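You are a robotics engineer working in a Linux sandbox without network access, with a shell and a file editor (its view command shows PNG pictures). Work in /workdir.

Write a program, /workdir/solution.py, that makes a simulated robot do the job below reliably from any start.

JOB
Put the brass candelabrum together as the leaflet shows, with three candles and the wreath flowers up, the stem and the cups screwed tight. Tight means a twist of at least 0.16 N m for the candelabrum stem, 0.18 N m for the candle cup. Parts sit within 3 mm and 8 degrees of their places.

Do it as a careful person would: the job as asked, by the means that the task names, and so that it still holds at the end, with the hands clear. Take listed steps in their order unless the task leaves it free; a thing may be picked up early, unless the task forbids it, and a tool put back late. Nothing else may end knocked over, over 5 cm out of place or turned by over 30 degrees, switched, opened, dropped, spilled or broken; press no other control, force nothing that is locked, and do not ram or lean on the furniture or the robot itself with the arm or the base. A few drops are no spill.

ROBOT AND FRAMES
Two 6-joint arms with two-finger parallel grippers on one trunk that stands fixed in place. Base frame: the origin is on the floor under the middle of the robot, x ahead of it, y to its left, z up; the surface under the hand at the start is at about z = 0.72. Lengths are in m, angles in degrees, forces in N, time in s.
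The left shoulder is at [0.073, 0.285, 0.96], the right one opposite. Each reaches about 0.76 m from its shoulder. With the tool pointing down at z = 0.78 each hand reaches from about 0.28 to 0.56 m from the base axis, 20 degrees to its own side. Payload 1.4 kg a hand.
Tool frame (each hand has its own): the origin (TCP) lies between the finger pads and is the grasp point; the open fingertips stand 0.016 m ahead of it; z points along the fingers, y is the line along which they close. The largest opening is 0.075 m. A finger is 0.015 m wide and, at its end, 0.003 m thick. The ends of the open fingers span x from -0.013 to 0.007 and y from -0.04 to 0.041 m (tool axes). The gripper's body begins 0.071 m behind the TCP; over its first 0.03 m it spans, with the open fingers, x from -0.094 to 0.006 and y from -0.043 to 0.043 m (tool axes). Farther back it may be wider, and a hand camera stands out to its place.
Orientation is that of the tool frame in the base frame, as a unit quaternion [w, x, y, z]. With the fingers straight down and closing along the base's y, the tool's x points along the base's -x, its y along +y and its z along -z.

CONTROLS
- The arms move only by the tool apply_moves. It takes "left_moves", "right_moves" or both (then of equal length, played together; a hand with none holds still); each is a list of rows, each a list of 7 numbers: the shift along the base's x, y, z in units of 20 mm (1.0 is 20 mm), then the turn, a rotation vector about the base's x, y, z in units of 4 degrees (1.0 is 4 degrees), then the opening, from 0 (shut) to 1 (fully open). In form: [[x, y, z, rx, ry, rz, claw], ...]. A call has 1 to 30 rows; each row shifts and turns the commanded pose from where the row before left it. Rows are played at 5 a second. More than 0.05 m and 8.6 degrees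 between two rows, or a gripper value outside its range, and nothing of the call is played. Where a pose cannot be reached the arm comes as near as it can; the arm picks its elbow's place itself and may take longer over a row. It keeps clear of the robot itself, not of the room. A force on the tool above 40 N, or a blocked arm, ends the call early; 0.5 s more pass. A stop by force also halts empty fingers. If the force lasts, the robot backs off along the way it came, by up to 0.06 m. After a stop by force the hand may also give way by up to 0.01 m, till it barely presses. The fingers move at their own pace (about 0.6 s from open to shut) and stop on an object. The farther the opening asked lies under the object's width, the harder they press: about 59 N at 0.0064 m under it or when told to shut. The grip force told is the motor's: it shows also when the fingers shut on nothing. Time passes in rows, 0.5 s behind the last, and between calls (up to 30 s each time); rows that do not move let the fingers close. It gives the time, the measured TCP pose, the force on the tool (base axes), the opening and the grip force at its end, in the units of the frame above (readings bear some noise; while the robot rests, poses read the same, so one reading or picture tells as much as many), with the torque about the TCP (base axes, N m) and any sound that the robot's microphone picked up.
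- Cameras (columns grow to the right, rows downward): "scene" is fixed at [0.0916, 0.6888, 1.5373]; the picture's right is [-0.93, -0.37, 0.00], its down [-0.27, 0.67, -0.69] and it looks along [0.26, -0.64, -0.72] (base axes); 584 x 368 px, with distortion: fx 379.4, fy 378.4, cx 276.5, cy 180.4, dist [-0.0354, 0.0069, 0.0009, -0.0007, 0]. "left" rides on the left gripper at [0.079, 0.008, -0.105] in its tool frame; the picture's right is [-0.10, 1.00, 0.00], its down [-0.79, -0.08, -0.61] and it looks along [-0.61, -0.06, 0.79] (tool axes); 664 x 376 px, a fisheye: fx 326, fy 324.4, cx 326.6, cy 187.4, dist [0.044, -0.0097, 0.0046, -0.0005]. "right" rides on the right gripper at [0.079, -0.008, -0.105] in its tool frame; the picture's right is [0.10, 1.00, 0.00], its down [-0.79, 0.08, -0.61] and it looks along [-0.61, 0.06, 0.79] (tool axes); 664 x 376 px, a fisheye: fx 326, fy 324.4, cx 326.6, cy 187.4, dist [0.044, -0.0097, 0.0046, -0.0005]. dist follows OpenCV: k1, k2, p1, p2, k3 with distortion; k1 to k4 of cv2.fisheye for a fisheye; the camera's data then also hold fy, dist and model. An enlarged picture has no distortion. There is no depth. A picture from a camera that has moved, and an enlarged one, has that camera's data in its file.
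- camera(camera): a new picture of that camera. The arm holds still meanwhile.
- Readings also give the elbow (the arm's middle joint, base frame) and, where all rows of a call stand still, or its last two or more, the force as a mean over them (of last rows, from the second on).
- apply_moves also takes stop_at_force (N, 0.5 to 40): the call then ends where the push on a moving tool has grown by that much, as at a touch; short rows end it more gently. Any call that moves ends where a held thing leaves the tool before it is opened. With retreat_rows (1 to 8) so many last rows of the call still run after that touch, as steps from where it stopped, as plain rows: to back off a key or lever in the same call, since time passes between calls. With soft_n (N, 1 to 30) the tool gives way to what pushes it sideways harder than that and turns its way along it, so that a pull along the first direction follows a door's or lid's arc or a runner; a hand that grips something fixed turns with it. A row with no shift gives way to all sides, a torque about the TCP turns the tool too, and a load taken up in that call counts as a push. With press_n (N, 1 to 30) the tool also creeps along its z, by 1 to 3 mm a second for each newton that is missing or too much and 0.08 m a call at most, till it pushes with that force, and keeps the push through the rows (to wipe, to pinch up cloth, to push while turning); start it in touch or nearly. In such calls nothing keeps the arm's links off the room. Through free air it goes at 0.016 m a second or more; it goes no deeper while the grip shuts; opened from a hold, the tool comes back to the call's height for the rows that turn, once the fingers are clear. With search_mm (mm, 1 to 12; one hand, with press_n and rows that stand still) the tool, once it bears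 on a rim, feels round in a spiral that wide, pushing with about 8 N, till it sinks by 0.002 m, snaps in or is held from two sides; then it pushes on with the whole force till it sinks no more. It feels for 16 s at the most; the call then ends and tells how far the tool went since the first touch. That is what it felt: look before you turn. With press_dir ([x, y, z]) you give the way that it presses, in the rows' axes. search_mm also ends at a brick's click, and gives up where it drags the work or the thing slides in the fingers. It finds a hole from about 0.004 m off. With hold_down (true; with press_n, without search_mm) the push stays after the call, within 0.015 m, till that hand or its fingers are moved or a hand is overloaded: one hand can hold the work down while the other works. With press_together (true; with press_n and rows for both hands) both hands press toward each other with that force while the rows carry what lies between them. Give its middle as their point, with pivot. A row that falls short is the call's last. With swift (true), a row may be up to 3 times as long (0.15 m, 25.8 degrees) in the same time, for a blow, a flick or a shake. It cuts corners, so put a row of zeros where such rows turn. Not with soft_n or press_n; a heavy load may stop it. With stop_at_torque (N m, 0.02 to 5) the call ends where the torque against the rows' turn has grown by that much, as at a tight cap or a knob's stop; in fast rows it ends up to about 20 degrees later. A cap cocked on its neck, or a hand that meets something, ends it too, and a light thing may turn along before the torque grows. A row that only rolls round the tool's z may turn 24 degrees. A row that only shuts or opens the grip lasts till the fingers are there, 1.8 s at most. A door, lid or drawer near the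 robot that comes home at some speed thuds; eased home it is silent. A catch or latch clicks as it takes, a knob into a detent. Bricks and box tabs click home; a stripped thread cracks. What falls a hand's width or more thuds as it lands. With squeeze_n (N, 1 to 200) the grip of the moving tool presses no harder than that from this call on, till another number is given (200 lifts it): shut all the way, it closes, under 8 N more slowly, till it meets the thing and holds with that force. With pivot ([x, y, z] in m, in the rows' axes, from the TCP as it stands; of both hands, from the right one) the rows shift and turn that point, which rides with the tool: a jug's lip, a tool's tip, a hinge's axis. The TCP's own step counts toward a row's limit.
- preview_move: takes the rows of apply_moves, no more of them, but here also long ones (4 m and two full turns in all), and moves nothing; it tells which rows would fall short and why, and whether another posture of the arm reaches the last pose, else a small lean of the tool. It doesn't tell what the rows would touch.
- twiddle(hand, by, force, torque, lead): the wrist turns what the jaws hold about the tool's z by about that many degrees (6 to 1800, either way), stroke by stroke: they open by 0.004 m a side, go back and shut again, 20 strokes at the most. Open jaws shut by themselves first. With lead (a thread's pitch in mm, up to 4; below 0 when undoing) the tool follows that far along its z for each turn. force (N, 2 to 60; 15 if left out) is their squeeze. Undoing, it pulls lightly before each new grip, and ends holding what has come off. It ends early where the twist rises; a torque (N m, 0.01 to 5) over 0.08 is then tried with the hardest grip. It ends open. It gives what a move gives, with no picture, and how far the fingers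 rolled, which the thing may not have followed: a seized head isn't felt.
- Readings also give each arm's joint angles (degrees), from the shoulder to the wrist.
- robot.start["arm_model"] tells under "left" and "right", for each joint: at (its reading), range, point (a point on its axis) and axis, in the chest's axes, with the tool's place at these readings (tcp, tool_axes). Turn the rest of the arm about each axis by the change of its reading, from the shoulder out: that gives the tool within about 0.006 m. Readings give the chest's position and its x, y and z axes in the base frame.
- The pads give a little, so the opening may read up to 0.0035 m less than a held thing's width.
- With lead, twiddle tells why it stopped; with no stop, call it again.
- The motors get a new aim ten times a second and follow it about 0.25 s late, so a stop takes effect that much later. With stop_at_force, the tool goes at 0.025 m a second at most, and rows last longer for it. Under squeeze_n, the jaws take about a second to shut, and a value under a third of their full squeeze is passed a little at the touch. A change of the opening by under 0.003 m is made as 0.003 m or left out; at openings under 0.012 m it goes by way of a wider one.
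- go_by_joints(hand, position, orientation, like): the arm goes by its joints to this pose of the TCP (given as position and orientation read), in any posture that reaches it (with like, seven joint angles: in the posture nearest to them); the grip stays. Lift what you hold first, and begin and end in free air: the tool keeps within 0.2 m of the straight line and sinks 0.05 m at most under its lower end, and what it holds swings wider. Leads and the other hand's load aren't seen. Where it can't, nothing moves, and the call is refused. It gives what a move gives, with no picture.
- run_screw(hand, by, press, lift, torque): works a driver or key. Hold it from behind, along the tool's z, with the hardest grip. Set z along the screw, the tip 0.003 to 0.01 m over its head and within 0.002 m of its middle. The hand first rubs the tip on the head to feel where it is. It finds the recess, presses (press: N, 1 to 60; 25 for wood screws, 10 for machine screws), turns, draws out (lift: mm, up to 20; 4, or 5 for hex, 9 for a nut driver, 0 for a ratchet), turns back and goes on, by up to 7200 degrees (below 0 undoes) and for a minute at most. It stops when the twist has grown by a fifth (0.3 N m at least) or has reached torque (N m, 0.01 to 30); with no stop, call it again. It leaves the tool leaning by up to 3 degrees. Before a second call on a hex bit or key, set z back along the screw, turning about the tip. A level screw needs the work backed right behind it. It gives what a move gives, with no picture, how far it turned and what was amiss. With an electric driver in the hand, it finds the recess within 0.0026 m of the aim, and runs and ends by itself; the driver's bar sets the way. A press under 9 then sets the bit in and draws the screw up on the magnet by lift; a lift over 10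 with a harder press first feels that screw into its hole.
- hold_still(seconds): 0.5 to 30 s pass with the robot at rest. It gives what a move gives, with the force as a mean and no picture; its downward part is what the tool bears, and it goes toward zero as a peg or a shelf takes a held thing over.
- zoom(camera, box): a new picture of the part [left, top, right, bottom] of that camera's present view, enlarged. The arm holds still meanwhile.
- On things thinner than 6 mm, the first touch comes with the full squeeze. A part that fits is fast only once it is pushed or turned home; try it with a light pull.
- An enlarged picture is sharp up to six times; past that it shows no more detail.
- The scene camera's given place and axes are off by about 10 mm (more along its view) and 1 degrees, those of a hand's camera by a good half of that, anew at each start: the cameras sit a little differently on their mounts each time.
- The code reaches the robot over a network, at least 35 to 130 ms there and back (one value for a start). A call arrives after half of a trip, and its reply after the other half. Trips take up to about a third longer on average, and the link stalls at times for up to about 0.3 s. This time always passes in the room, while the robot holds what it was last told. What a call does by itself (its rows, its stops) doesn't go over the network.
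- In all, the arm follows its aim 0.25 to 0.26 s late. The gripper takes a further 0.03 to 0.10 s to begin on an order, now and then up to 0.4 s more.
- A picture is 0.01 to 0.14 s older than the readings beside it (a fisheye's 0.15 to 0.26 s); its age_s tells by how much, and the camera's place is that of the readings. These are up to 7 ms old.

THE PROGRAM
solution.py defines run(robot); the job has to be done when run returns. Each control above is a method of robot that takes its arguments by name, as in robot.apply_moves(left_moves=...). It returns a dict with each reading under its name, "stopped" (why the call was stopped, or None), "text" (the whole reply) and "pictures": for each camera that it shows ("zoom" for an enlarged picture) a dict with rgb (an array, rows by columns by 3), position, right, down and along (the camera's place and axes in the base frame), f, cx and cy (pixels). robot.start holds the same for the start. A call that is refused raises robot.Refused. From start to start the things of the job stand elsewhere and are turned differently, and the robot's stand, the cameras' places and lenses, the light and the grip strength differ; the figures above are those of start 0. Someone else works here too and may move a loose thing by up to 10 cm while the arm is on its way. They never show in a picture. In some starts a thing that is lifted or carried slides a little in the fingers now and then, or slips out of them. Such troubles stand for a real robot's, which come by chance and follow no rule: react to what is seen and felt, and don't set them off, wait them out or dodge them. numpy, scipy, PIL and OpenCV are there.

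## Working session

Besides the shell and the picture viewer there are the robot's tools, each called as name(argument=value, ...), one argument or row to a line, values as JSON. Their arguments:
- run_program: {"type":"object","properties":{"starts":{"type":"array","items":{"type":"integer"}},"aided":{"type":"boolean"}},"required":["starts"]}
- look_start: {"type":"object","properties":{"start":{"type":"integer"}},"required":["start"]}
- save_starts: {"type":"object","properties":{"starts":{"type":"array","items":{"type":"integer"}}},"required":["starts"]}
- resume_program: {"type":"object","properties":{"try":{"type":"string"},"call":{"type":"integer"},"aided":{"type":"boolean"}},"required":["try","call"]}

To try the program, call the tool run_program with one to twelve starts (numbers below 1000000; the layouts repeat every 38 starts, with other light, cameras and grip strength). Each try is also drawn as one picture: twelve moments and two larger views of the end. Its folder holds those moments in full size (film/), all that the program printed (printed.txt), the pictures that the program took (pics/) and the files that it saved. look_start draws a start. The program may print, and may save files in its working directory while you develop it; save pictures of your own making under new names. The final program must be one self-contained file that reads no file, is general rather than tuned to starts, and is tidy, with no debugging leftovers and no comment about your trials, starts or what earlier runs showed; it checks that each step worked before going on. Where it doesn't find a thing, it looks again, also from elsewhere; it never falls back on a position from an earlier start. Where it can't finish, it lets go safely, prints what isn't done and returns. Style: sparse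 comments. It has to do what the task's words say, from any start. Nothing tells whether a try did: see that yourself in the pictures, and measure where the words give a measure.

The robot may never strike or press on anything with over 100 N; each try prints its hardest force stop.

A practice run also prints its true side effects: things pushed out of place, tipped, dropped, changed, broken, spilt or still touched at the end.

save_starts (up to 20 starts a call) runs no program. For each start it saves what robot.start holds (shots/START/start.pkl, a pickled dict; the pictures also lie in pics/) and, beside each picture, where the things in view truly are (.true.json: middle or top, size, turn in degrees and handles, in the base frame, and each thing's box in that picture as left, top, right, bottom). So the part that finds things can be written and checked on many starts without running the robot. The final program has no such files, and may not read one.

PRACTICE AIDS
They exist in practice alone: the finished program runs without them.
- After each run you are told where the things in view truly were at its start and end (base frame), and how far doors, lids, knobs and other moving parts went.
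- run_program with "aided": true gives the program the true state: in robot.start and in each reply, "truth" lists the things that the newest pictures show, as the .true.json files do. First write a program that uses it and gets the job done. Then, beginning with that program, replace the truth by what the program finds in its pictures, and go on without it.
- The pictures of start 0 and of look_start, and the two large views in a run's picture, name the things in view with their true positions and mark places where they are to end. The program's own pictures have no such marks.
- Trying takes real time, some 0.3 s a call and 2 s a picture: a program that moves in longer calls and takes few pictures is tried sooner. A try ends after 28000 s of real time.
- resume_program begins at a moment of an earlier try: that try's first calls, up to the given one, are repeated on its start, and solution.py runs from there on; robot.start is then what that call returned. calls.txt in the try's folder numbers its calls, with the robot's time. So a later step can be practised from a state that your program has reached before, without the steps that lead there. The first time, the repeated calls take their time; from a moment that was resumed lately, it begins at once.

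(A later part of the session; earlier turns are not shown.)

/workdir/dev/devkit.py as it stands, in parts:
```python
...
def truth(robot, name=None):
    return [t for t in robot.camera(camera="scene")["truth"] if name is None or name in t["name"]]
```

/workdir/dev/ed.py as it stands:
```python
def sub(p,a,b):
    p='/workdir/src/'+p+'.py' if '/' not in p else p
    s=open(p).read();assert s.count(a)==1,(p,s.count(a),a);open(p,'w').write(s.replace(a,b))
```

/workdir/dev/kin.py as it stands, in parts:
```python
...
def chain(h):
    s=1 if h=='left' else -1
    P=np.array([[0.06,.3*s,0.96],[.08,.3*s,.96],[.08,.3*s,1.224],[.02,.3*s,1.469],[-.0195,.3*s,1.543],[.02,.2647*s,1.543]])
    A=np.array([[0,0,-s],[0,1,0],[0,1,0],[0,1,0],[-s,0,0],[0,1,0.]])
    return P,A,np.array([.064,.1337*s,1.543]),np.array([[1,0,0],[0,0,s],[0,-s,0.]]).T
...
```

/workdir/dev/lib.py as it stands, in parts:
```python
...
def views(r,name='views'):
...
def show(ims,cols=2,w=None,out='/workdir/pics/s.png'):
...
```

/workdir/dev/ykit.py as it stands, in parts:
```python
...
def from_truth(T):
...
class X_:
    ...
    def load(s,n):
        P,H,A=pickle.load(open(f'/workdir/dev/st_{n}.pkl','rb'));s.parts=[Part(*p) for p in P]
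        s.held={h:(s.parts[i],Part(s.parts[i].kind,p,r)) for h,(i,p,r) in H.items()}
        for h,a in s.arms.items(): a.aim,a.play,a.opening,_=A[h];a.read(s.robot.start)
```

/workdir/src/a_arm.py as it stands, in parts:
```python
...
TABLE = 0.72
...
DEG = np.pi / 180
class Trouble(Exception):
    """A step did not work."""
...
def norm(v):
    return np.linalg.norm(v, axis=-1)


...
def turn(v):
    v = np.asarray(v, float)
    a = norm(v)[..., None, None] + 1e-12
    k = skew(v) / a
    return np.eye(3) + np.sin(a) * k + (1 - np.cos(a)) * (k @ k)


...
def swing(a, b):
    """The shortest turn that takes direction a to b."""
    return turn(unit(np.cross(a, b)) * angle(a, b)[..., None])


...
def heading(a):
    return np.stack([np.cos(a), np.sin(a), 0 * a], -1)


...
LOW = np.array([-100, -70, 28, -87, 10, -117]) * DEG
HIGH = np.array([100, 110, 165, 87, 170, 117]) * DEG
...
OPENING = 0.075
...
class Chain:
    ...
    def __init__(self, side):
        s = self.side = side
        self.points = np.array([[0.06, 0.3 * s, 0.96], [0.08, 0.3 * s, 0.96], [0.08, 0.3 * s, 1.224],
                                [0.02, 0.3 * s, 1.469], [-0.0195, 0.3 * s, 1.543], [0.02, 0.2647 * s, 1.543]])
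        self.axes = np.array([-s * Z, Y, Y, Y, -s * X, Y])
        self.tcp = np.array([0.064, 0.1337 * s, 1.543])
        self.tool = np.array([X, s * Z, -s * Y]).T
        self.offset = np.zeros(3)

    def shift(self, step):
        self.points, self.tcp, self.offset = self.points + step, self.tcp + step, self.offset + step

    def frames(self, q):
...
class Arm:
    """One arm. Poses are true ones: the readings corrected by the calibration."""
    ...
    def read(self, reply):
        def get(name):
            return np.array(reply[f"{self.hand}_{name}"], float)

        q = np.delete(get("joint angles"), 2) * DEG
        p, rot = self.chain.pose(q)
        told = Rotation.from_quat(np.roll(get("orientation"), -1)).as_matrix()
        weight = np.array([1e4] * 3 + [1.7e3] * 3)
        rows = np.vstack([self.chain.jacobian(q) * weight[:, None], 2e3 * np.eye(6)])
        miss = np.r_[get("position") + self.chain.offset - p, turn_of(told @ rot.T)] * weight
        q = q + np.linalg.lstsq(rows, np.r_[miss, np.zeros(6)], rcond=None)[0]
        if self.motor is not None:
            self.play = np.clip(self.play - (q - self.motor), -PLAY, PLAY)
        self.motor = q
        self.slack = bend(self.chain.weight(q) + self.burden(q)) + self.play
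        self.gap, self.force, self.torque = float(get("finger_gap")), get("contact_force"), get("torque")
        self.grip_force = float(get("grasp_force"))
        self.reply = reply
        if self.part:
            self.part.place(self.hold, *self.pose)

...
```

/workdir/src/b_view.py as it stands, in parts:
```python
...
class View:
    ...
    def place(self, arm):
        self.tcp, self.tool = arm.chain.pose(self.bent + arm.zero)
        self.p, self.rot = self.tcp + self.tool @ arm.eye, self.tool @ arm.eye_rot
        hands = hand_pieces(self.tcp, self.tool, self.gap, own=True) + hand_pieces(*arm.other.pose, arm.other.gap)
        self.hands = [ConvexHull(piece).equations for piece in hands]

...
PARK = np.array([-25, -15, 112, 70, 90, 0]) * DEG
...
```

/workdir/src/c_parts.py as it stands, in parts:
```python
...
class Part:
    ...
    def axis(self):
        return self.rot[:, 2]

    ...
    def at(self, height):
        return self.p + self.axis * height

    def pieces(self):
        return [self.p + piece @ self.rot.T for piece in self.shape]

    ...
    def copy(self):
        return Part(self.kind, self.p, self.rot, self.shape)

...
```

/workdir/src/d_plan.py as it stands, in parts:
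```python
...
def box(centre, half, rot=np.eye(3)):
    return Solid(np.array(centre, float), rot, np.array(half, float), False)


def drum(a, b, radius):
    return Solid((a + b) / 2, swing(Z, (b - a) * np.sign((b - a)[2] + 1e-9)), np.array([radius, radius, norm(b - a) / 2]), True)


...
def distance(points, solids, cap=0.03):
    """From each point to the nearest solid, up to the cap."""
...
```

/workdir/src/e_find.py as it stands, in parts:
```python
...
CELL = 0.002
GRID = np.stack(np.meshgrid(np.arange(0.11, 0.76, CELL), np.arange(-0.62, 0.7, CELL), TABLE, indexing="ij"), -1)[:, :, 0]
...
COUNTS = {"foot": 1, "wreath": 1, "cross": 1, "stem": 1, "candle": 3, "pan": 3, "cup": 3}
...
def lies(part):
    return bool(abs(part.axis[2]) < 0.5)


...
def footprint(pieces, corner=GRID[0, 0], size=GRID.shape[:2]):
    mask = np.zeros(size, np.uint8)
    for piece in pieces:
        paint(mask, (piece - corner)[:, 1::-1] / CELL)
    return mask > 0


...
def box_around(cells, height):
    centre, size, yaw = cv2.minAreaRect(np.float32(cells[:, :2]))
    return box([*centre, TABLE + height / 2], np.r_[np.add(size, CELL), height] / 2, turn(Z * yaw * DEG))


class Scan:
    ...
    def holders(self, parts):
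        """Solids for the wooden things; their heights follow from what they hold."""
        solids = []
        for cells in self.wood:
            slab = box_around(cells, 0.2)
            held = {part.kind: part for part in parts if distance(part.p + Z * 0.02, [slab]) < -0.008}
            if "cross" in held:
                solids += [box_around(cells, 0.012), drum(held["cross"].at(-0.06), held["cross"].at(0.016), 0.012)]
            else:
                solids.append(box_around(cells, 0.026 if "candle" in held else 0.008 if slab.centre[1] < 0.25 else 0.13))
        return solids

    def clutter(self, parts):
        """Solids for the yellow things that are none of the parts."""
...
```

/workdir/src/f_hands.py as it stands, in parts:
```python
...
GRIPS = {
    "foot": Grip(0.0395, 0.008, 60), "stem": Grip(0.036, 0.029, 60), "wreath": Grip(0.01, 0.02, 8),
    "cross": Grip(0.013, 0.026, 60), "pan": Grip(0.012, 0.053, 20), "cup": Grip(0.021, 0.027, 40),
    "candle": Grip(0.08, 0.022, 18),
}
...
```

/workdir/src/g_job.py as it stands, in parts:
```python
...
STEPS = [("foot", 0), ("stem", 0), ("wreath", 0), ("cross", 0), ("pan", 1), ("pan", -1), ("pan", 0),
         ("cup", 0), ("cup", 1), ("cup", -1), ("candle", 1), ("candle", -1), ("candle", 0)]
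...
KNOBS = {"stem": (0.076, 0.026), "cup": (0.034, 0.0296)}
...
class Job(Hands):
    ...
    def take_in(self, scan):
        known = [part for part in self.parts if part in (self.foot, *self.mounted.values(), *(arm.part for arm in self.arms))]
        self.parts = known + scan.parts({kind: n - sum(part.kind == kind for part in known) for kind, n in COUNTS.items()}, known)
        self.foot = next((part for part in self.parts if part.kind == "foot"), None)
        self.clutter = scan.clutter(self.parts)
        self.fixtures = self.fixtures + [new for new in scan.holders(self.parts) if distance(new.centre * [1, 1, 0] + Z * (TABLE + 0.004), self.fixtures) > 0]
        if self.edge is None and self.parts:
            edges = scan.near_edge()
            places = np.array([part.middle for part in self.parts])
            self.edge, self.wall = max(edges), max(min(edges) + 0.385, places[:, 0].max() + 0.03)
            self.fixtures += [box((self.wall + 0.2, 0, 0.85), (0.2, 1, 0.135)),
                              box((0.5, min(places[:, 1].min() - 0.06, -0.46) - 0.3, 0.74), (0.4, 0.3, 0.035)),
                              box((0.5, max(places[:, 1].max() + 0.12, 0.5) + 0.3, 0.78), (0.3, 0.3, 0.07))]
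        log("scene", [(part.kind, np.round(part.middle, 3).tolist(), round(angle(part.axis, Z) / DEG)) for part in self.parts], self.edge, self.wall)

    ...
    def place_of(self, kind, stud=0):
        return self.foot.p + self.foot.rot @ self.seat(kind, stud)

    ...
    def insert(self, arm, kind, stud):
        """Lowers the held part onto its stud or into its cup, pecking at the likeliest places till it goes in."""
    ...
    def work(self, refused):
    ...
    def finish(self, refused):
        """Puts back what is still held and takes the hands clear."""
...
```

View /workdir/pics/s.png

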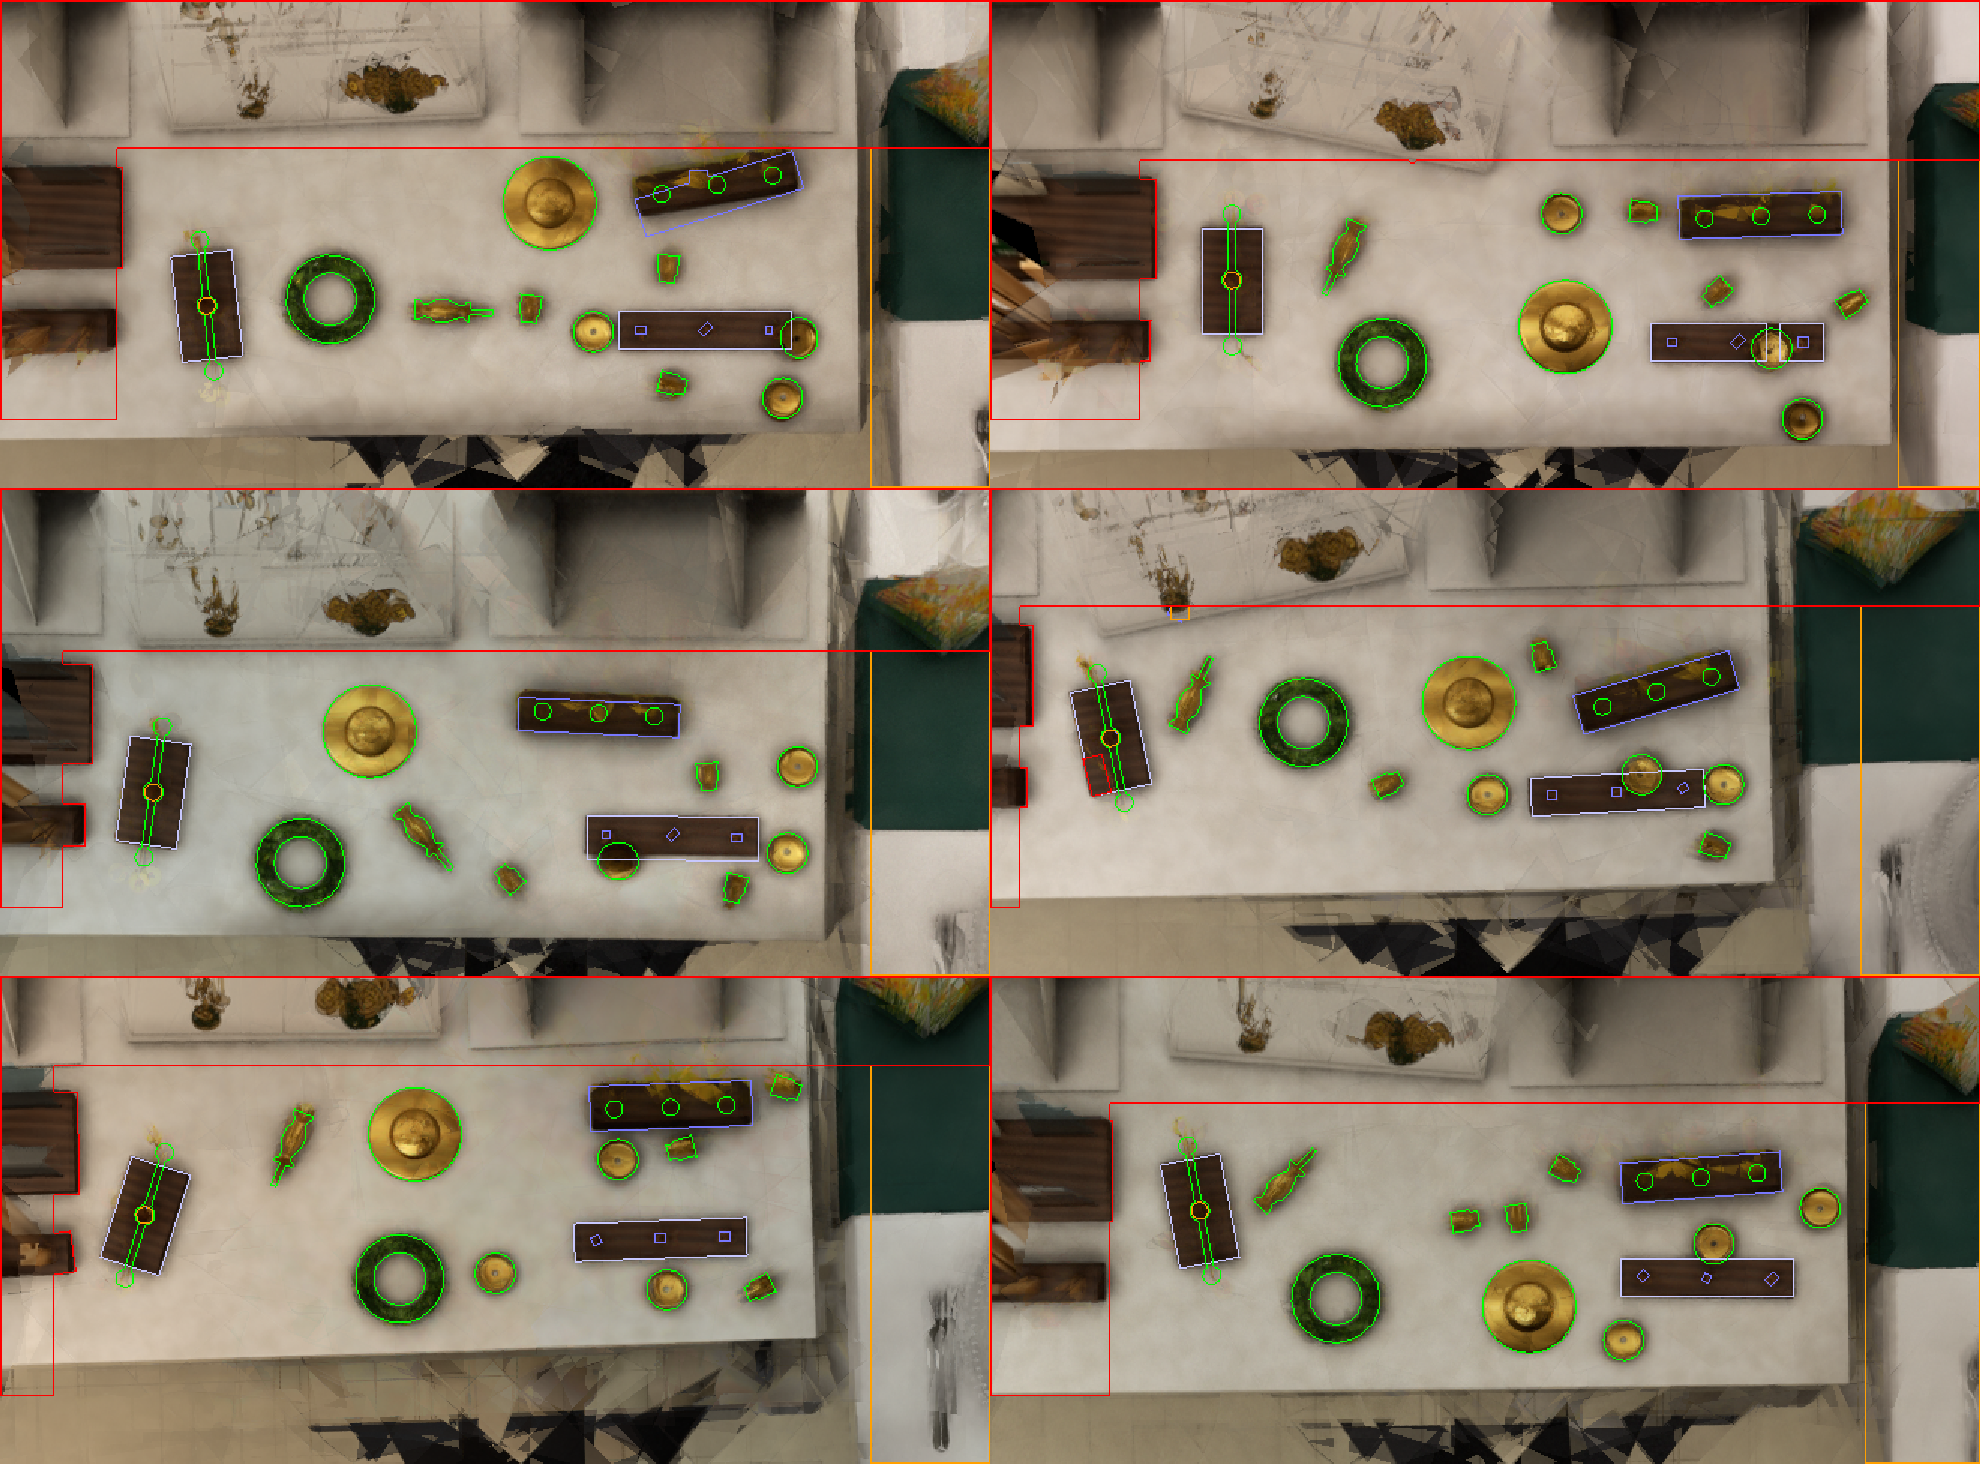

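```bash
cd /workdir && python3 - <<'E'
exec(open('dev/ed.py').read())
sub('e_find','''            slab = box_around(cells, 0.2)
            held = {part.kind: part for part in parts if distance(part.p + Z * 0.02, [slab]) < -0.008}
            if "cross" in held:
                solids += [box_around(cells, 0.012), drum(held["cross"].at(-0.06), held["cross"].at(0.016), 0.012)]
            else:
                solids.append(box_around(cells, 0.026 if "candle" in held else 0.008 if slab.centre[1] < 0.25 else 0.13))
        return solids
''','''            slab = box_around(cells, 0.2)
            if any(part.kind == "candle" and distance(part.p + Z * 0.02, [slab]) < -0.008 for part in parts):
                solids.append(box_around(cells, 0.026))
            elif any(norm((cells - cross.p)[:, :2]).max() < 0.1 for cross in crosses):
                solids.append(box_around(cells, 0.012))
            else:
                solids.append(box_around(cells, 0.008 if slab.centre[1] < 0.25 else 0.13))
        return solids
''')
sub('e_find','''        solids = []
        for cells in self.wood:
''','''        crosses = [part for part in parts if part.kind == "cross"]
        solids = [drum(cross.at(-0.06), cross.at(0.016), 0.012) for cross in crosses]
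        for cells in self.wood:
''')
sub('a_arm','''        self.offset = np.zeros(3)

    def shift(self, step):
        self.points, self.tcp, self.offset = self.points + step, self.tcp + step, self.offset + step
''','')
sub('a_arm','get("position") + self.chain.offset - p','get("position") - p')
sub('g_job','''        self.fixtures = self.fixtures + [new for new in scan.holders(self.parts) if distance(new.centre * [1, 1, 0] + Z * (TABLE + 0.004), self.fixtures) > 0]
''','''        holders = scan.holders([part for part in self.parts if part not in known])
        self.fixtures += [new for new in holders if distance(np.r_[new.centre[:2], TABLE + 0.004], self.fixtures) > 0]
''')
E
cat > dev/dry.py <<'E'
import sys;ARGS=sys.argv[1:]
exec(open('/workdir/dev/lib.py').read());exec(open('/workdir/dev/ykit.py').read())
import time,traceback;sys.path.insert(0,'/workdir/dev');import lay
LINES=[]
def log(*w): LINES.append(' '.join(map(str,w)))
class Refused(Exception): pass
class FR:
    Refused=Refused
    def __init__(s,n): s.start=pickle.load(open(f'/workdir/shots/{n}/start.pkl','rb'))
ST=collections.Counter()
def follow(s,path,rest=0,free=True,push=(0,0,0),**o):
    path=np.atleast_2d(path);ST['rows']+=len(path)+rest+3;ST['calls']+=1
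    if np.minimum(path-LOW,HIGH-path).min()<-2*DEG: log('LIMIT',np.round(path[-1]/DEG))
    stop=None
    if 'stop_at_torque' in o:
        if o['stop_at_torque']>.2 or JOB.turned[JOB.key]>950*DEG: path=path[:1];stop='torque'
    s.motor=path[-1].copy();s.slack=np.zeros(6)
    if s.part: s.part.place(s.hold,*s.pose)
    return stop
def grip(s,opening,force=None):
    s.opening=float(np.clip(opening,0,OPENING));ST['rows']+=6;ST['calls']+=1
    s.gap=s.opening or JOB.width
Arm.follow=follow;Arm.grip=grip;Arm.wait=lambda s,rows=2:ST.update(rows=rows+3,calls=1);Arm.zoom=lambda *a:None
class Dry(Job):
    def explore(s):
        T=lay.truth(s.n);s.parts,_=from_truth(T)
        for a in s.arms: a.follow(PARK)
        names={t['name']:t for t in T}
        for p in s.parts:
            if p.axis[2]<.5: p.p[2]=TABLE+.0145
            if p.kind=='cross': s.fixtures+=[box([*p.p[:2],.726],[.07,.04,.006],p.rot),drum(p.at(-.06),p.at(.016),.012)]
            if p.kind=='pan' and p.p[2]>TABLE+.002: p.p[2]=TABLE+.008
        for k,h in(('candle block',.026),('drip pan board',.008)):
            if k in names:
                t=names[k];s.fixtures.append(box([*t['centre'][:2],TABLE+h/2],[t['size'][0]/2,t['size'][1]/2,h/2],turn(Z*t['yaw']*DEG)))
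                if h<.01: s.fixtures+=[box(np.array(t['centre'])+k*.085*heading(np.array(t['yaw']*DEG)),[.006,.006,.013]) for k in(-1,0,1)]
            else: log('no',k)
        places=np.array([p.middle for p in s.parts])
        s.edge=max(.167,(names['drip pan board']['centre'][0]-.143) if 'drip pan board' in names else places[:,0].min()-.06);s.wall=max(s.edge+.382,places[:,0].max()+.03)
        s.fixtures+=[box((s.wall+.2,0,.85),(.2,1,.135)),box((.5,min(places[:,1].min()-.06,-.46)-.3,.74),(.4,.3,.035)),box((.5,max(places[:,1].max()+.12,.5)+.3,.78),(.3,.3,.07))]
        log('have',collections.Counter(p.kind for p in s.parts),s.edge,s.wall)
        for k,n in COUNTS.items():
            m=n-sum(p.kind==k for p in s.parts)
            for st in [st for st in STEPS if st[0]==k][::-1][:m]: s.done.add(st)
    def look_again(s): pass
    def refine(s,part,view): s.width=GRIPS[part.kind].width
    def measure(s,arm,part):
        if not arm.part: part.p=s.place_of(*s.key);part.rot=swing(part.axis,Z)@part.rot
        return True
    def screw(s,kind,stud): s.width=KNOBS[kind][1];return Job.screw(s,kind,stud)
    def install(s,*key):
        s.key=key;t=time.time()
        try: return Job.install(s,*key)
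        finally: log('   time',round(time.time()-t,1))
for n in map(int,ARGS[1:]):
    LINES.clear();ST.clear();JOB=Dry(FR(n));JOB.n=n;t=time.time();err=''
    try: JOB.work(Refused);JOB.finish(Refused)
    except Trouble as e: err='STOP '+str(e)
    except Exception: err=traceback.format_exc()
    os.makedirs('/tmp/dry',exist_ok=True);open(f'/tmp/dry/{n}.txt','w').write('\n'.join(LINES)+'\n')
    if ARGS[0]=='v': print('\n'.join(l for l in LINES if not any(k in l for k in('stroke','peck','down','gap','tighten','sits','wreath '))))
    print(n,'done',len(JOB.done),round(time.time()-t),'s',dict(ST),'moved' if any(l.startswith('pick foot') for l in LINES) else '',np.round(JOB.foot.p[:2],2),'restage',[l.split()[1] for l in LINES if l.startswith('restage')],[l for l in LINES if l[:2] in('!!','LI')][:4],err,flush=True)
E
python3 dev/dry.py v 0
```

```text
have Counter({'pan': 3, 'candle': 3, 'cup': 3, 'foot': 1, 'wreath': 1, 'cross': 1, 'stem': 1}) 0.167 0.549
!! setback ('foot', 0) the foot is not to be seen
!! setback ('foot', 0) the foot is not to be seen
!! setback ('foot', 0) the foot is not to be seen
!! setback ('foot', 0) the foot is not to be seen
!! setback ('foot', 0) the foot is not to be seenTraceback (most recent call last):
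  File "/workdir/dev/dry.py", line 62, in <module>
    print(n,'done',len(JOB.done),round(time.time()-t),'s',dict(ST),'moved' if any(l.startswith('pick foot') for l in LINES) else '',np.round(JOB.foot.p[:2],2),'restage',[l.split()[1] for l in LINES if l.startswith('restage')],[l for l in LINES if l[:2] in('!!','LI')][:4],err,flush=True)
                                                                                                                                             ^^^^^^^^^^
AttributeError: 'NoneType' object has no attribute 'p'
```

```bash
cd /workdir && sed -i "s/        names={t\['name'\]:t for t in T}/        names={t['name']:t for t in T};s.foot=next(p for p in s.parts if p.kind=='foot')/" dev/dry.py && python3 dev/dry.py v 0
```

```text
have Counter({'pan': 3, 'candle': 3, 'cup': 3, 'foot': 1, 'wreath': 1, 'cross': 1, 'stem': 1}) 0.167 0.549
spot [ 0.481 -0.039  0.72 ] 28.9 [[ 0.427 -0.04   0.72 ]] [6.1186]
pick foot right [-0. -0.  0.] tilt 0.0 [0.     0.     0.0395]
   time 0.3
== done ('foot', 0)
plan stem 0 0.72 right
pick stem right [-0. -0.  0.] tilt 50.0 [-0.0259  0.      0.0252]
screw stem 0 right 125 -65
   time 0.6
== done ('stem', 0)
  watch right [ 0.46  0.44 -0.77] 1.63
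   time 0.6
== done ('wreath', 0)
plan cross 0 2.27 left
pick cross left [-0. -0.  0.] tilt 15.0 [0.0034 0.     0.0126]
  watch right [ 0.73  0.66 -0.18] 2.96
   time 0.6
== done ('cross', 0)
plan pan 1 0.41 right
pick pan right [-0. -0.  0.] tilt 0.0 [0.    0.    0.015]
  watch left [ 0.73 -0.63 -0.26] 3.62
   time 0.6
== done ('pan', 1)
plan pan -1 0.55 right
pick pan right [-0.  0.  0.] tilt 10.0 [0.0021 0.     0.0118]
  watch left [ 0.63 -0.72 -0.28] 4.07
   time 0.5
== done ('pan', -1)
plan pan 0 1.27 right
pick pan right [-0.  0.  0.] tilt 30.0 [-0.0075  0.      0.013 ]
   time 0.4
== done ('pan', 0)
plan cup 0 0.7 right
pick cup right [-0. -0.  0.] tilt 80.0 [0.0204 0.     0.0051]
  watch left [ 0.8  -0.56 -0.22] 1.61
screw cup 0 right 7 -83
   time 0.7
== done ('cup', 0)
restage cup 1.61 right [0.3424 0.223  0.7345] [0.9215 0.3883 0.    ]
pick cup right [-0. -0.  0.] tilt 135.0 [ 0.0164  0.     -0.0132]
plan cup 1 0.58 left
pick cup left [-0. -0.  0.] tilt 80.0 [0.0204 0.     0.0051]
  watch right [ 0.76  0.62 -0.19] 1.38
screw cup 1 right 127 52
   time 6.6
== done ('cup', 1)
restage cup 2.99 right [0.2383 0.038  0.7345] [ 0.041  -0.9992  0.    ]
pick cup right [-0. -0.  0.] tilt 110.0 [-0.0217 -0.001  -0.0018]
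plan cup -1 0.68 left
pick cup left [-0.  0.  0.] tilt 80.0 [0.0204 0.     0.0051]
  watch right [ 0.5   0.8  -0.32] 1.53
screw cup -1 left 60 -130
   time 6.3
== done ('cup', -1)
plan candle 1 0.55 right
pick candle right [-0.  0.  0.] tilt 10.0 [0.0139 0.     0.0788]
  watch left [ 0.52 -0.81 -0.26] 1.19
   time 0.5
== done ('candle', 1)
plan candle -1 0.68 right
pick candle right [-0.  0.  0.] tilt 50.0 [0.0613 0.     0.0514]
  watch left [ 0.9  -0.32 -0.3 ] 1.16
   time 0.6
== done ('candle', -1)
plan candle 0 0.69 right
pick candle right [-0.  0.  0.] tilt 50.0 [0.0613 0.     0.0514]
  watch left [ 0.82 -0.45 -0.34] 1.42
   time 0.4
== done ('candle', 0)
0 done 13 19 s {'rows': 5255, 'calls': 458} moved [ 0.43 -0.04] restage ['cup', 'cup'] [] 
```

```bash
cd /workdir && export OMP_NUM_THREADS=1 OPENBLAS_NUM_THREADS=1 && (python3 dev/dry.py q $(seq 0 2 37) > /tmp/d0.txt & python3 dev/dry.py q $(seq 1 2 37) > /tmp/d1.txt; wait); sort -n /tmp/d0.txt /tmp/d1.txt | cut -c1-330
```

```text
0 done 13 19 s {'rows': 5255, 'calls': 458} moved [ 0.43 -0.04] restage ['cup', 'cup'] [] 
1 done 13 17 s {'rows': 5223, 'calls': 402} moved [ 0.34 -0.03] restage ['stem', 'cup'] [] 
2 done 13 15 s {'rows': 5044, 'calls': 377}  [ 0.33 -0.06] restage ['cup'] [] 
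3 done 1 16 s {'rows': 118, 'calls': 14} moved [0.38 0.02] restage [] ["!! setback ('stem', 0) neither hand can bring a stem to its place", "!! setback ('stem', 0) neither hand can bring a stem to its place", "!! setback ('stem', 0) neither hand can bring a stem to its place", "!! setback ('stem', 0) neither hand can bring a ste
4 done 6 8 s {'rows': 1635, 'calls': 133} moved [0.35 0.  ] restage [] ["!! setback ('pan', 0) neither hand can bring a pan to its place", "!! setback ('pan', 0) neither hand can bring a pan to its place", "!! setback ('pan', 0) neither hand can bring a pan to its place", "!! setback ('pan', 0) neither hand can bring a pan to it
5 done 8 59 s {'rows': 2832, 'calls': 222} moved [ 0.39 -0.02] restage ['stem'] ["!! setback ('cup', 1) neither hand can bring a cup to its place", "!! setback ('cup', 1) neither hand can bring a cup to its place", "!! setback ('cup', 1) neither hand can bring a cup to its place", "!! setback ('cup', 1) neither hand can bring a 
6 done 9 28 s {'rows': 3521, 'calls': 278} moved [0.29 0.11] restage ['stem'] ["!! setback ('cup', 0) the right arm finds no clear way", "!! setback ('cup', -1) neither hand can bring a cup to its place", "!! setback ('cup', -1) neither hand can bring a cup to its place", "!! setback ('cup', -1) neither hand can bring a cup to i
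7 done 13 11 s {'rows': 5117, 'calls': 389} moved [ 0.36 -0.08] restage ['cup'] [] 
8 done 13 17 s {'rows': 4969, 'calls': 388}  [ 0.33 -0.02] restage ['stem', 'cup'] [] 
9 done 13 12 s {'rows': 5098, 'calls': 390} moved [ 0.36 -0.02] restage ['cup'] [] 
10 done 9 25 s {'rows': 3416, 'calls': 266} moved [ 0.36 -0.05] restage [] ["!! setback ('cup', -1) neither hand can bring a cup to its place", "!! setback ('cup', -1) neither hand can bring a cup to its place", "!! setback ('cup', -1) neither hand can bring a cup to its place", "!! setback ('cup', -1) neither hand can bring a c
11 done 13 18 s {'rows': 5056, 'calls': 398} moved [0.37 0.  ] restage ['cup', 'cup'] [] 
12 done 13 15 s {'rows': 5105, 'calls': 389}  [ 0.38 -0.03] restage ['stem', 'cup'] [] 
13 done 13 10 s {'rows': 5267, 'calls': 491} moved [0.43 0.  ] restage ['stem'] [] 
14 done 1 18 s {'rows': 115, 'calls': 14} moved [0.37 0.  ] restage [] ["!! setback ('stem', 0) neither hand can bring a stem to its place", "!! setback ('stem', 0) neither hand can bring a stem to its place", "!! setback ('stem', 0) neither hand can bring a stem to its place", "!! setback ('stem', 0) neither hand can bring a st
15 done 13 15 s {'rows': 5135, 'calls': 402} moved [0.36 0.04] restage ['stem', 'cup'] [] 
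16 done 6 7 s {'rows': 1558, 'calls': 132} moved [0.33 0.06] restage [] ["!! setback ('pan', 0) neither hand can bring a pan to its place", "!! setback ('pan', 0) neither hand can bring a pan to its place", "!! setback ('pan', 0) neither hand can bring a pan to its place", "!! setback ('pan', 0) neither hand can bring a pan to i
17 done 13 13 s {'rows': 5080, 'calls': 387} moved [ 0.37 -0.06] restage ['cup'] [] 
18 done 8 52 s {'rows': 2632, 'calls': 209} moved [ 0.33 -0.08] restage [] ["!! setback ('cup', 1) neither hand can bring a cup to its place", "!! setback ('cup', 1) neither hand can bring a cup to its place", "!! setback ('cup', 1) neither hand can bring a cup to its place", "!! setback ('cup', 1) neither hand can bring a cup t
19 done 13 27 s {'rows': 5379, 'calls': 405} moved [ 0.31 -0.09] restage ['cup', 'cup', 'cup', 'cup'] ["!! setback ('cup', 1) the left arm finds no clear way", "!! setback ('cup', 1) the left arm finds no clear way"] 
20 done 1 19 s {'rows': 110, 'calls': 14} moved [ 0.34 -0.03] restage [] ["!! setback ('stem', 0) neither hand can bring a stem to its place", "!! setback ('stem', 0) neither hand can bring a stem to its place", "!! setback ('stem', 0) neither hand can bring a stem to its place", "!! setback ('stem', 0) neither hand can bring a 
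21 done 9 28 s {'rows': 3603, 'calls': 277} moved [0.44 0.09] restage ['stem'] ["!! setback ('cup', -1) neither hand can bring a cup to its place", "!! setback ('cup', -1) neither hand can bring a cup to its place", "!! setback ('cup', -1) neither hand can bring a cup to its place", "!! setback ('cup', -1) neither hand can bring
22 done 13 17 s {'rows': 4997, 'calls': 397} moved [0.34 0.08] restage ['cup', 'cup'] [] 
23 done 6 7 s {'rows': 1605, 'calls': 134} moved [ 0.35 -0.03] restage [] ["!! setback ('pan', 0) neither hand can bring a pan to its place", "!! setback ('pan', 0) neither hand can bring a pan to its place", "!! setback ('pan', 0) neither hand can bring a pan to its place", "!! setback ('pan', 0) neither hand can bring a pan to
24 done 13 11 s {'rows': 4943, 'calls': 389} moved [0.32 0.06] restage ['cup'] [] 
25 done 13 11 s {'rows': 5045, 'calls': 390} moved [ 0.35 -0.03] restage ['cup'] [] 
26 done 6 10 s {'rows': 1680, 'calls': 134} moved [ 0.33 -0.05] restage [] ["!! setback ('pan', 0) neither hand can bring a pan to its place", "!! setback ('pan', 0) neither hand can bring a pan to its place", "!! setback ('pan', 0) neither hand can bring a pan to its place", "!! setback ('pan', 0) neither hand can bring a pan t
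27 done 9 27 s {'rows': 3386, 'calls': 266} moved [0.36 0.05] restage [] ["!! setback ('cup', -1) neither hand can bring a cup to its place", "!! setback ('cup', -1) neither hand can bring a cup to its place", "!! setback ('cup', -1) neither hand can bring a cup to its place", "!! setback ('cup', -1) neither hand can bring a cup
28 done 13 10 s {'rows': 5372, 'calls': 497} moved [ 0.46 -0.06] restage [] [] 
29 done 13 11 s {'rows': 4900, 'calls': 388} moved [0.36 0.01] restage ['cup'] [] 
30 done 9 35 s {'rows': 3563, 'calls': 280} moved [ 0.35 -0.01] restage ['cup'] ["!! setback ('cup', -1) neither hand can bring a cup to its place", "!! setback ('cup', -1) neither hand can bring a cup to its place", "!! setback ('cup', -1) neither hand can bring a cup to its place", "!! setback ('cup', -1) neither hand can brin
31 done 13 11 s {'rows': 4993, 'calls': 387} moved [0.33 0.04] restage ['cup'] [] 
32 done 13 15 s {'rows': 4964, 'calls': 376}  [ 0.37 -0.05] restage ['cup'] [] 
33 done 8 54 s {'rows': 2519, 'calls': 196}  [ 0.36 -0.02] restage [] ["!! setback ('cup', 1) neither hand can bring a cup to its place", "!! setback ('cup', 1) neither hand can bring a cup to its place", "!! setback ('cup', 1) neither hand can bring a cup to its place", "!! setback ('cup', 1) neither hand can bring a cup to its
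34 done 9 36 s {'rows': 3560, 'calls': 276}  [0.33 0.08] restage ['cup', 'cup'] ["!! setback ('cup', -1) neither hand can bring a cup to its place", "!! setback ('cup', -1) neither hand can bring a cup to its place", "!! setback ('cup', -1) neither hand can bring a cup to its place", "!! setback ('cup', -1) neither hand can brin
35 done 9 29 s {'rows': 3543, 'calls': 268} moved [ 0.32 -0.05] restage [] ["!! setback ('cup', -1) neither hand can bring a cup to its place", "!! setback ('cup', -1) neither hand can bring a cup to its place", "!! setback ('cup', -1) neither hand can bring a cup to its place", "!! setback ('cup', -1) neither hand can bring a c
36 done 5 9 s {'rows': 1422, 'calls': 117} moved [0.35 0.09] restage [] ["!! setback ('pan', -1) neither hand can bring a pan to its place", "!! setback ('pan', -1) neither hand can bring a pan to its place", "!! setback ('pan', -1) neither hand can bring a pan to its place", "!! setback ('pan', -1) neither hand can bring a pan 
37 done 9 40 s {'rows': 3611, 'calls': 279} moved [0.41 0.03] restage ['cup'] ["!! setback ('cup', -1) neither hand can bring a cup to its place", "!! setback ('cup', -1) neither hand can bring a cup to its place", "!! setback ('cup', -1) neither hand can bring a cup to its place", "!! setback ('cup', -1) neither hand can bring 
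```

```bash
cd /workdir && python3 - <<'E'
s=open('dev/dry.py').read()
s=s.replace("for n in map(int,ARGS[1:]):","""def plan_pic(job,title=''):
    im=np.full(GRID.shape[:2]+(3,),255,np.uint8)
    for h,col in((.003,(200,200,255)),(.02,(120,120,255)),(.08,(255,0,0))):
        m=distance(GRID+Z*h,job.fixtures+job.clutter)<0;im[m&~ndimage.binary_erosion(m)]=col
    for p in job.parts:
        m=footprint(p.pieces());im[m&~ndimage.binary_erosion(m)]=(0,0,0) if p in job.mounted.values() else (0,160,0)
        if p.kind=='cup' and lies(p): im[footprint(p.pieces()[-1:])]=(255,0,255)
    im[int((job.edge-.11)/CELL)]=0
    for a in job.arms: im[np.abs(norm((GRID-a.chain.points[0])[...,:2])-.48)<.001]=(200,200,200)
    im=np.ascontiguousarray(im[:290,20:-50][::-1,::-1]);cv2.putText(im,title,(5,20),0,.6,(0,0,0));return im
for n in map(int,ARGS[1:]):""")
s=s.replace("    os.makedirs('/tmp/dry',exist_ok=True);","    os.makedirs('/tmp/dry',exist_ok=True);cv2.imwrite(f'/tmp/dry/{n}.png',plan_pic(JOB,f'{n} {JOB.key}'));")
s=s.replace("[l for l in LINES if l[:2] in('!!','LI')][:4],err","sorted({l[11:] for l in LINES if l[:2] in('!!','LI')}),err if 'Trace' in err else ''")
s=s.replace("    def look_again(s): pass","    def look_again(s):\n        if s.setbacks>1: s.setbacks=9;raise Trouble('x')")
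open('dev/dry.py','w').write(s)
E
export OMP_NUM_THREADS=1 OPENBLAS_NUM_THREADS=1; (python3 dev/dry.py q 3 14 20 4 16 36 > /tmp/d0.txt & python3 dev/dry.py q 5 18 33 10 27 35 > /tmp/d1.txt; wait); python3 - <<'E'
exec(open('/workdir/dev/lib.py').read())
show([cv2.imread(f'/tmp/dry/{n}.png') for n in (3,14,20,4,16,36,5,18,33,10,27,35)],3)
E
```

```text
(no output)
```

View /workdir/pics/s.png

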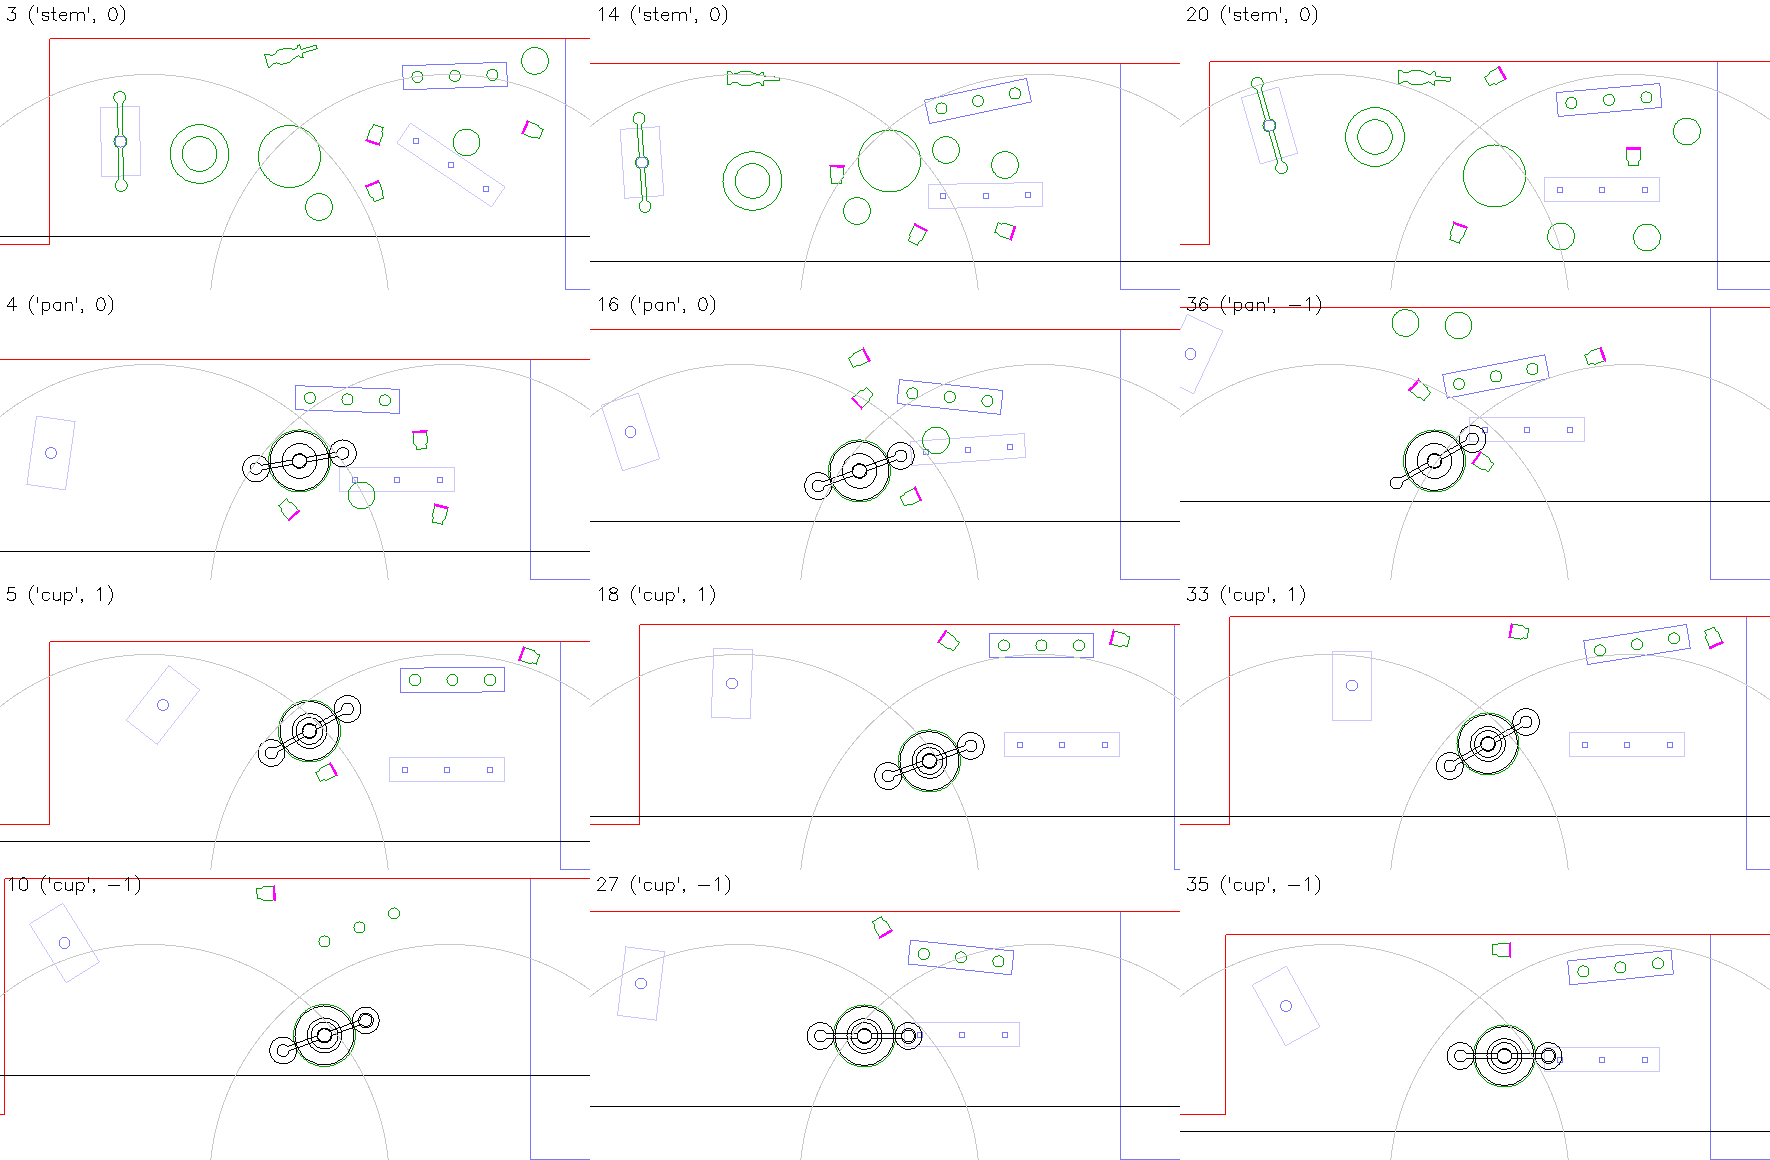

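```bash
cd /workdir && python3 - <<'E'
exec(open('/workdir/dev/lib.py').read())
sys.path.insert(0,'dev');import lay
V=views('042_start0')
ims=[cv2.imread('shots/0/pics/000_scene.png')[...,::-1],cv2.imread('shots/14/pics/000_scene.png')[...,::-1]]+[V[k].rgb for k in (1,2,15,16)]
show(ims,2,900)
for s in range(38):
    T=lay.truth(s);b=[t['centre'][0] for t in T if 'board' in t['name']]
    print(s,b,[(t['name'][:5],t['centre'][:2],t['yaw']) for t in T if 'leaf' in t['name']], max(t['centre'][0] for t in T if t['centre'][2]<.8 and t['name'] in('candle cup','drip pan','candelabrum stem','candelabrum foot','box wreath','table candle','cross arm')))
E
```

```text
0 [0.31] [('rattl', [0.671, -0.21], 90.0)] 0.516
1 [0.31] [('rattl', [0.671, -0.26], 90.0)] 0.519
2 [0.31] [] 0.485
3 [0.359] [] 0.581
4 [0.31] [('cande', [0.659, 0.312], -89.0)] 0.473
5 [0.31] [] 0.536
6 [0.348] [('cande', [0.7, 0.35], -79.0)] 0.532
7 [] [] 0.606
8 [0.365] [] 0.511
9 [0.325] [] 0.502
10 [] [] 0.642
11 [0.36] [('rattl', [0.721, -0.16], 90.0)] 0.556
12 [0.33] [] 0.56
13 [0.46] [] 0.659
14 [0.298] [('rattl', [0.671, -0.16], 90.0)] 0.532
15 [0.41] [] 0.559
16 [0.37] [] 0.552
17 [0.357] [] 0.568
18 [0.36] [] 0.57
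19 [] [] 0.572
20 [0.31] [('rattl', [0.671, -0.21], 90.0)] 0.535
21 [0.41] [] 0.613
22 [0.36] [('rattl', [0.721, -0.16], 90.0)] 0.549
23 [0.36] [('rattl', [0.721, -0.26], 90.0)] 0.581
24 [] [] 0.544
25 [0.41] [] 0.608
26 [0.31] [] 0.537
27 [0.36] [('rattl', [0.721, -0.11], 90.0)] 0.575
28 [0.406] [('rattl', [0.721, -0.31], 90.0)] 0.572
29 [0.36] [] 0.556
30 [0.31] [('cande', [0.655, 0.265], -90.0)] 0.491
31 [0.336] [] 0.536
32 [0.321] [('rattl', [0.671, -0.26], 90.0)] 0.515
33 [0.36] [] 0.585
34 [0.281] [('rattl', [0.671, -0.16], 90.0)] 0.521
35 [0.31] [] 0.529
36 [0.41] [] 0.623
37 [0.36] [] 0.523
```

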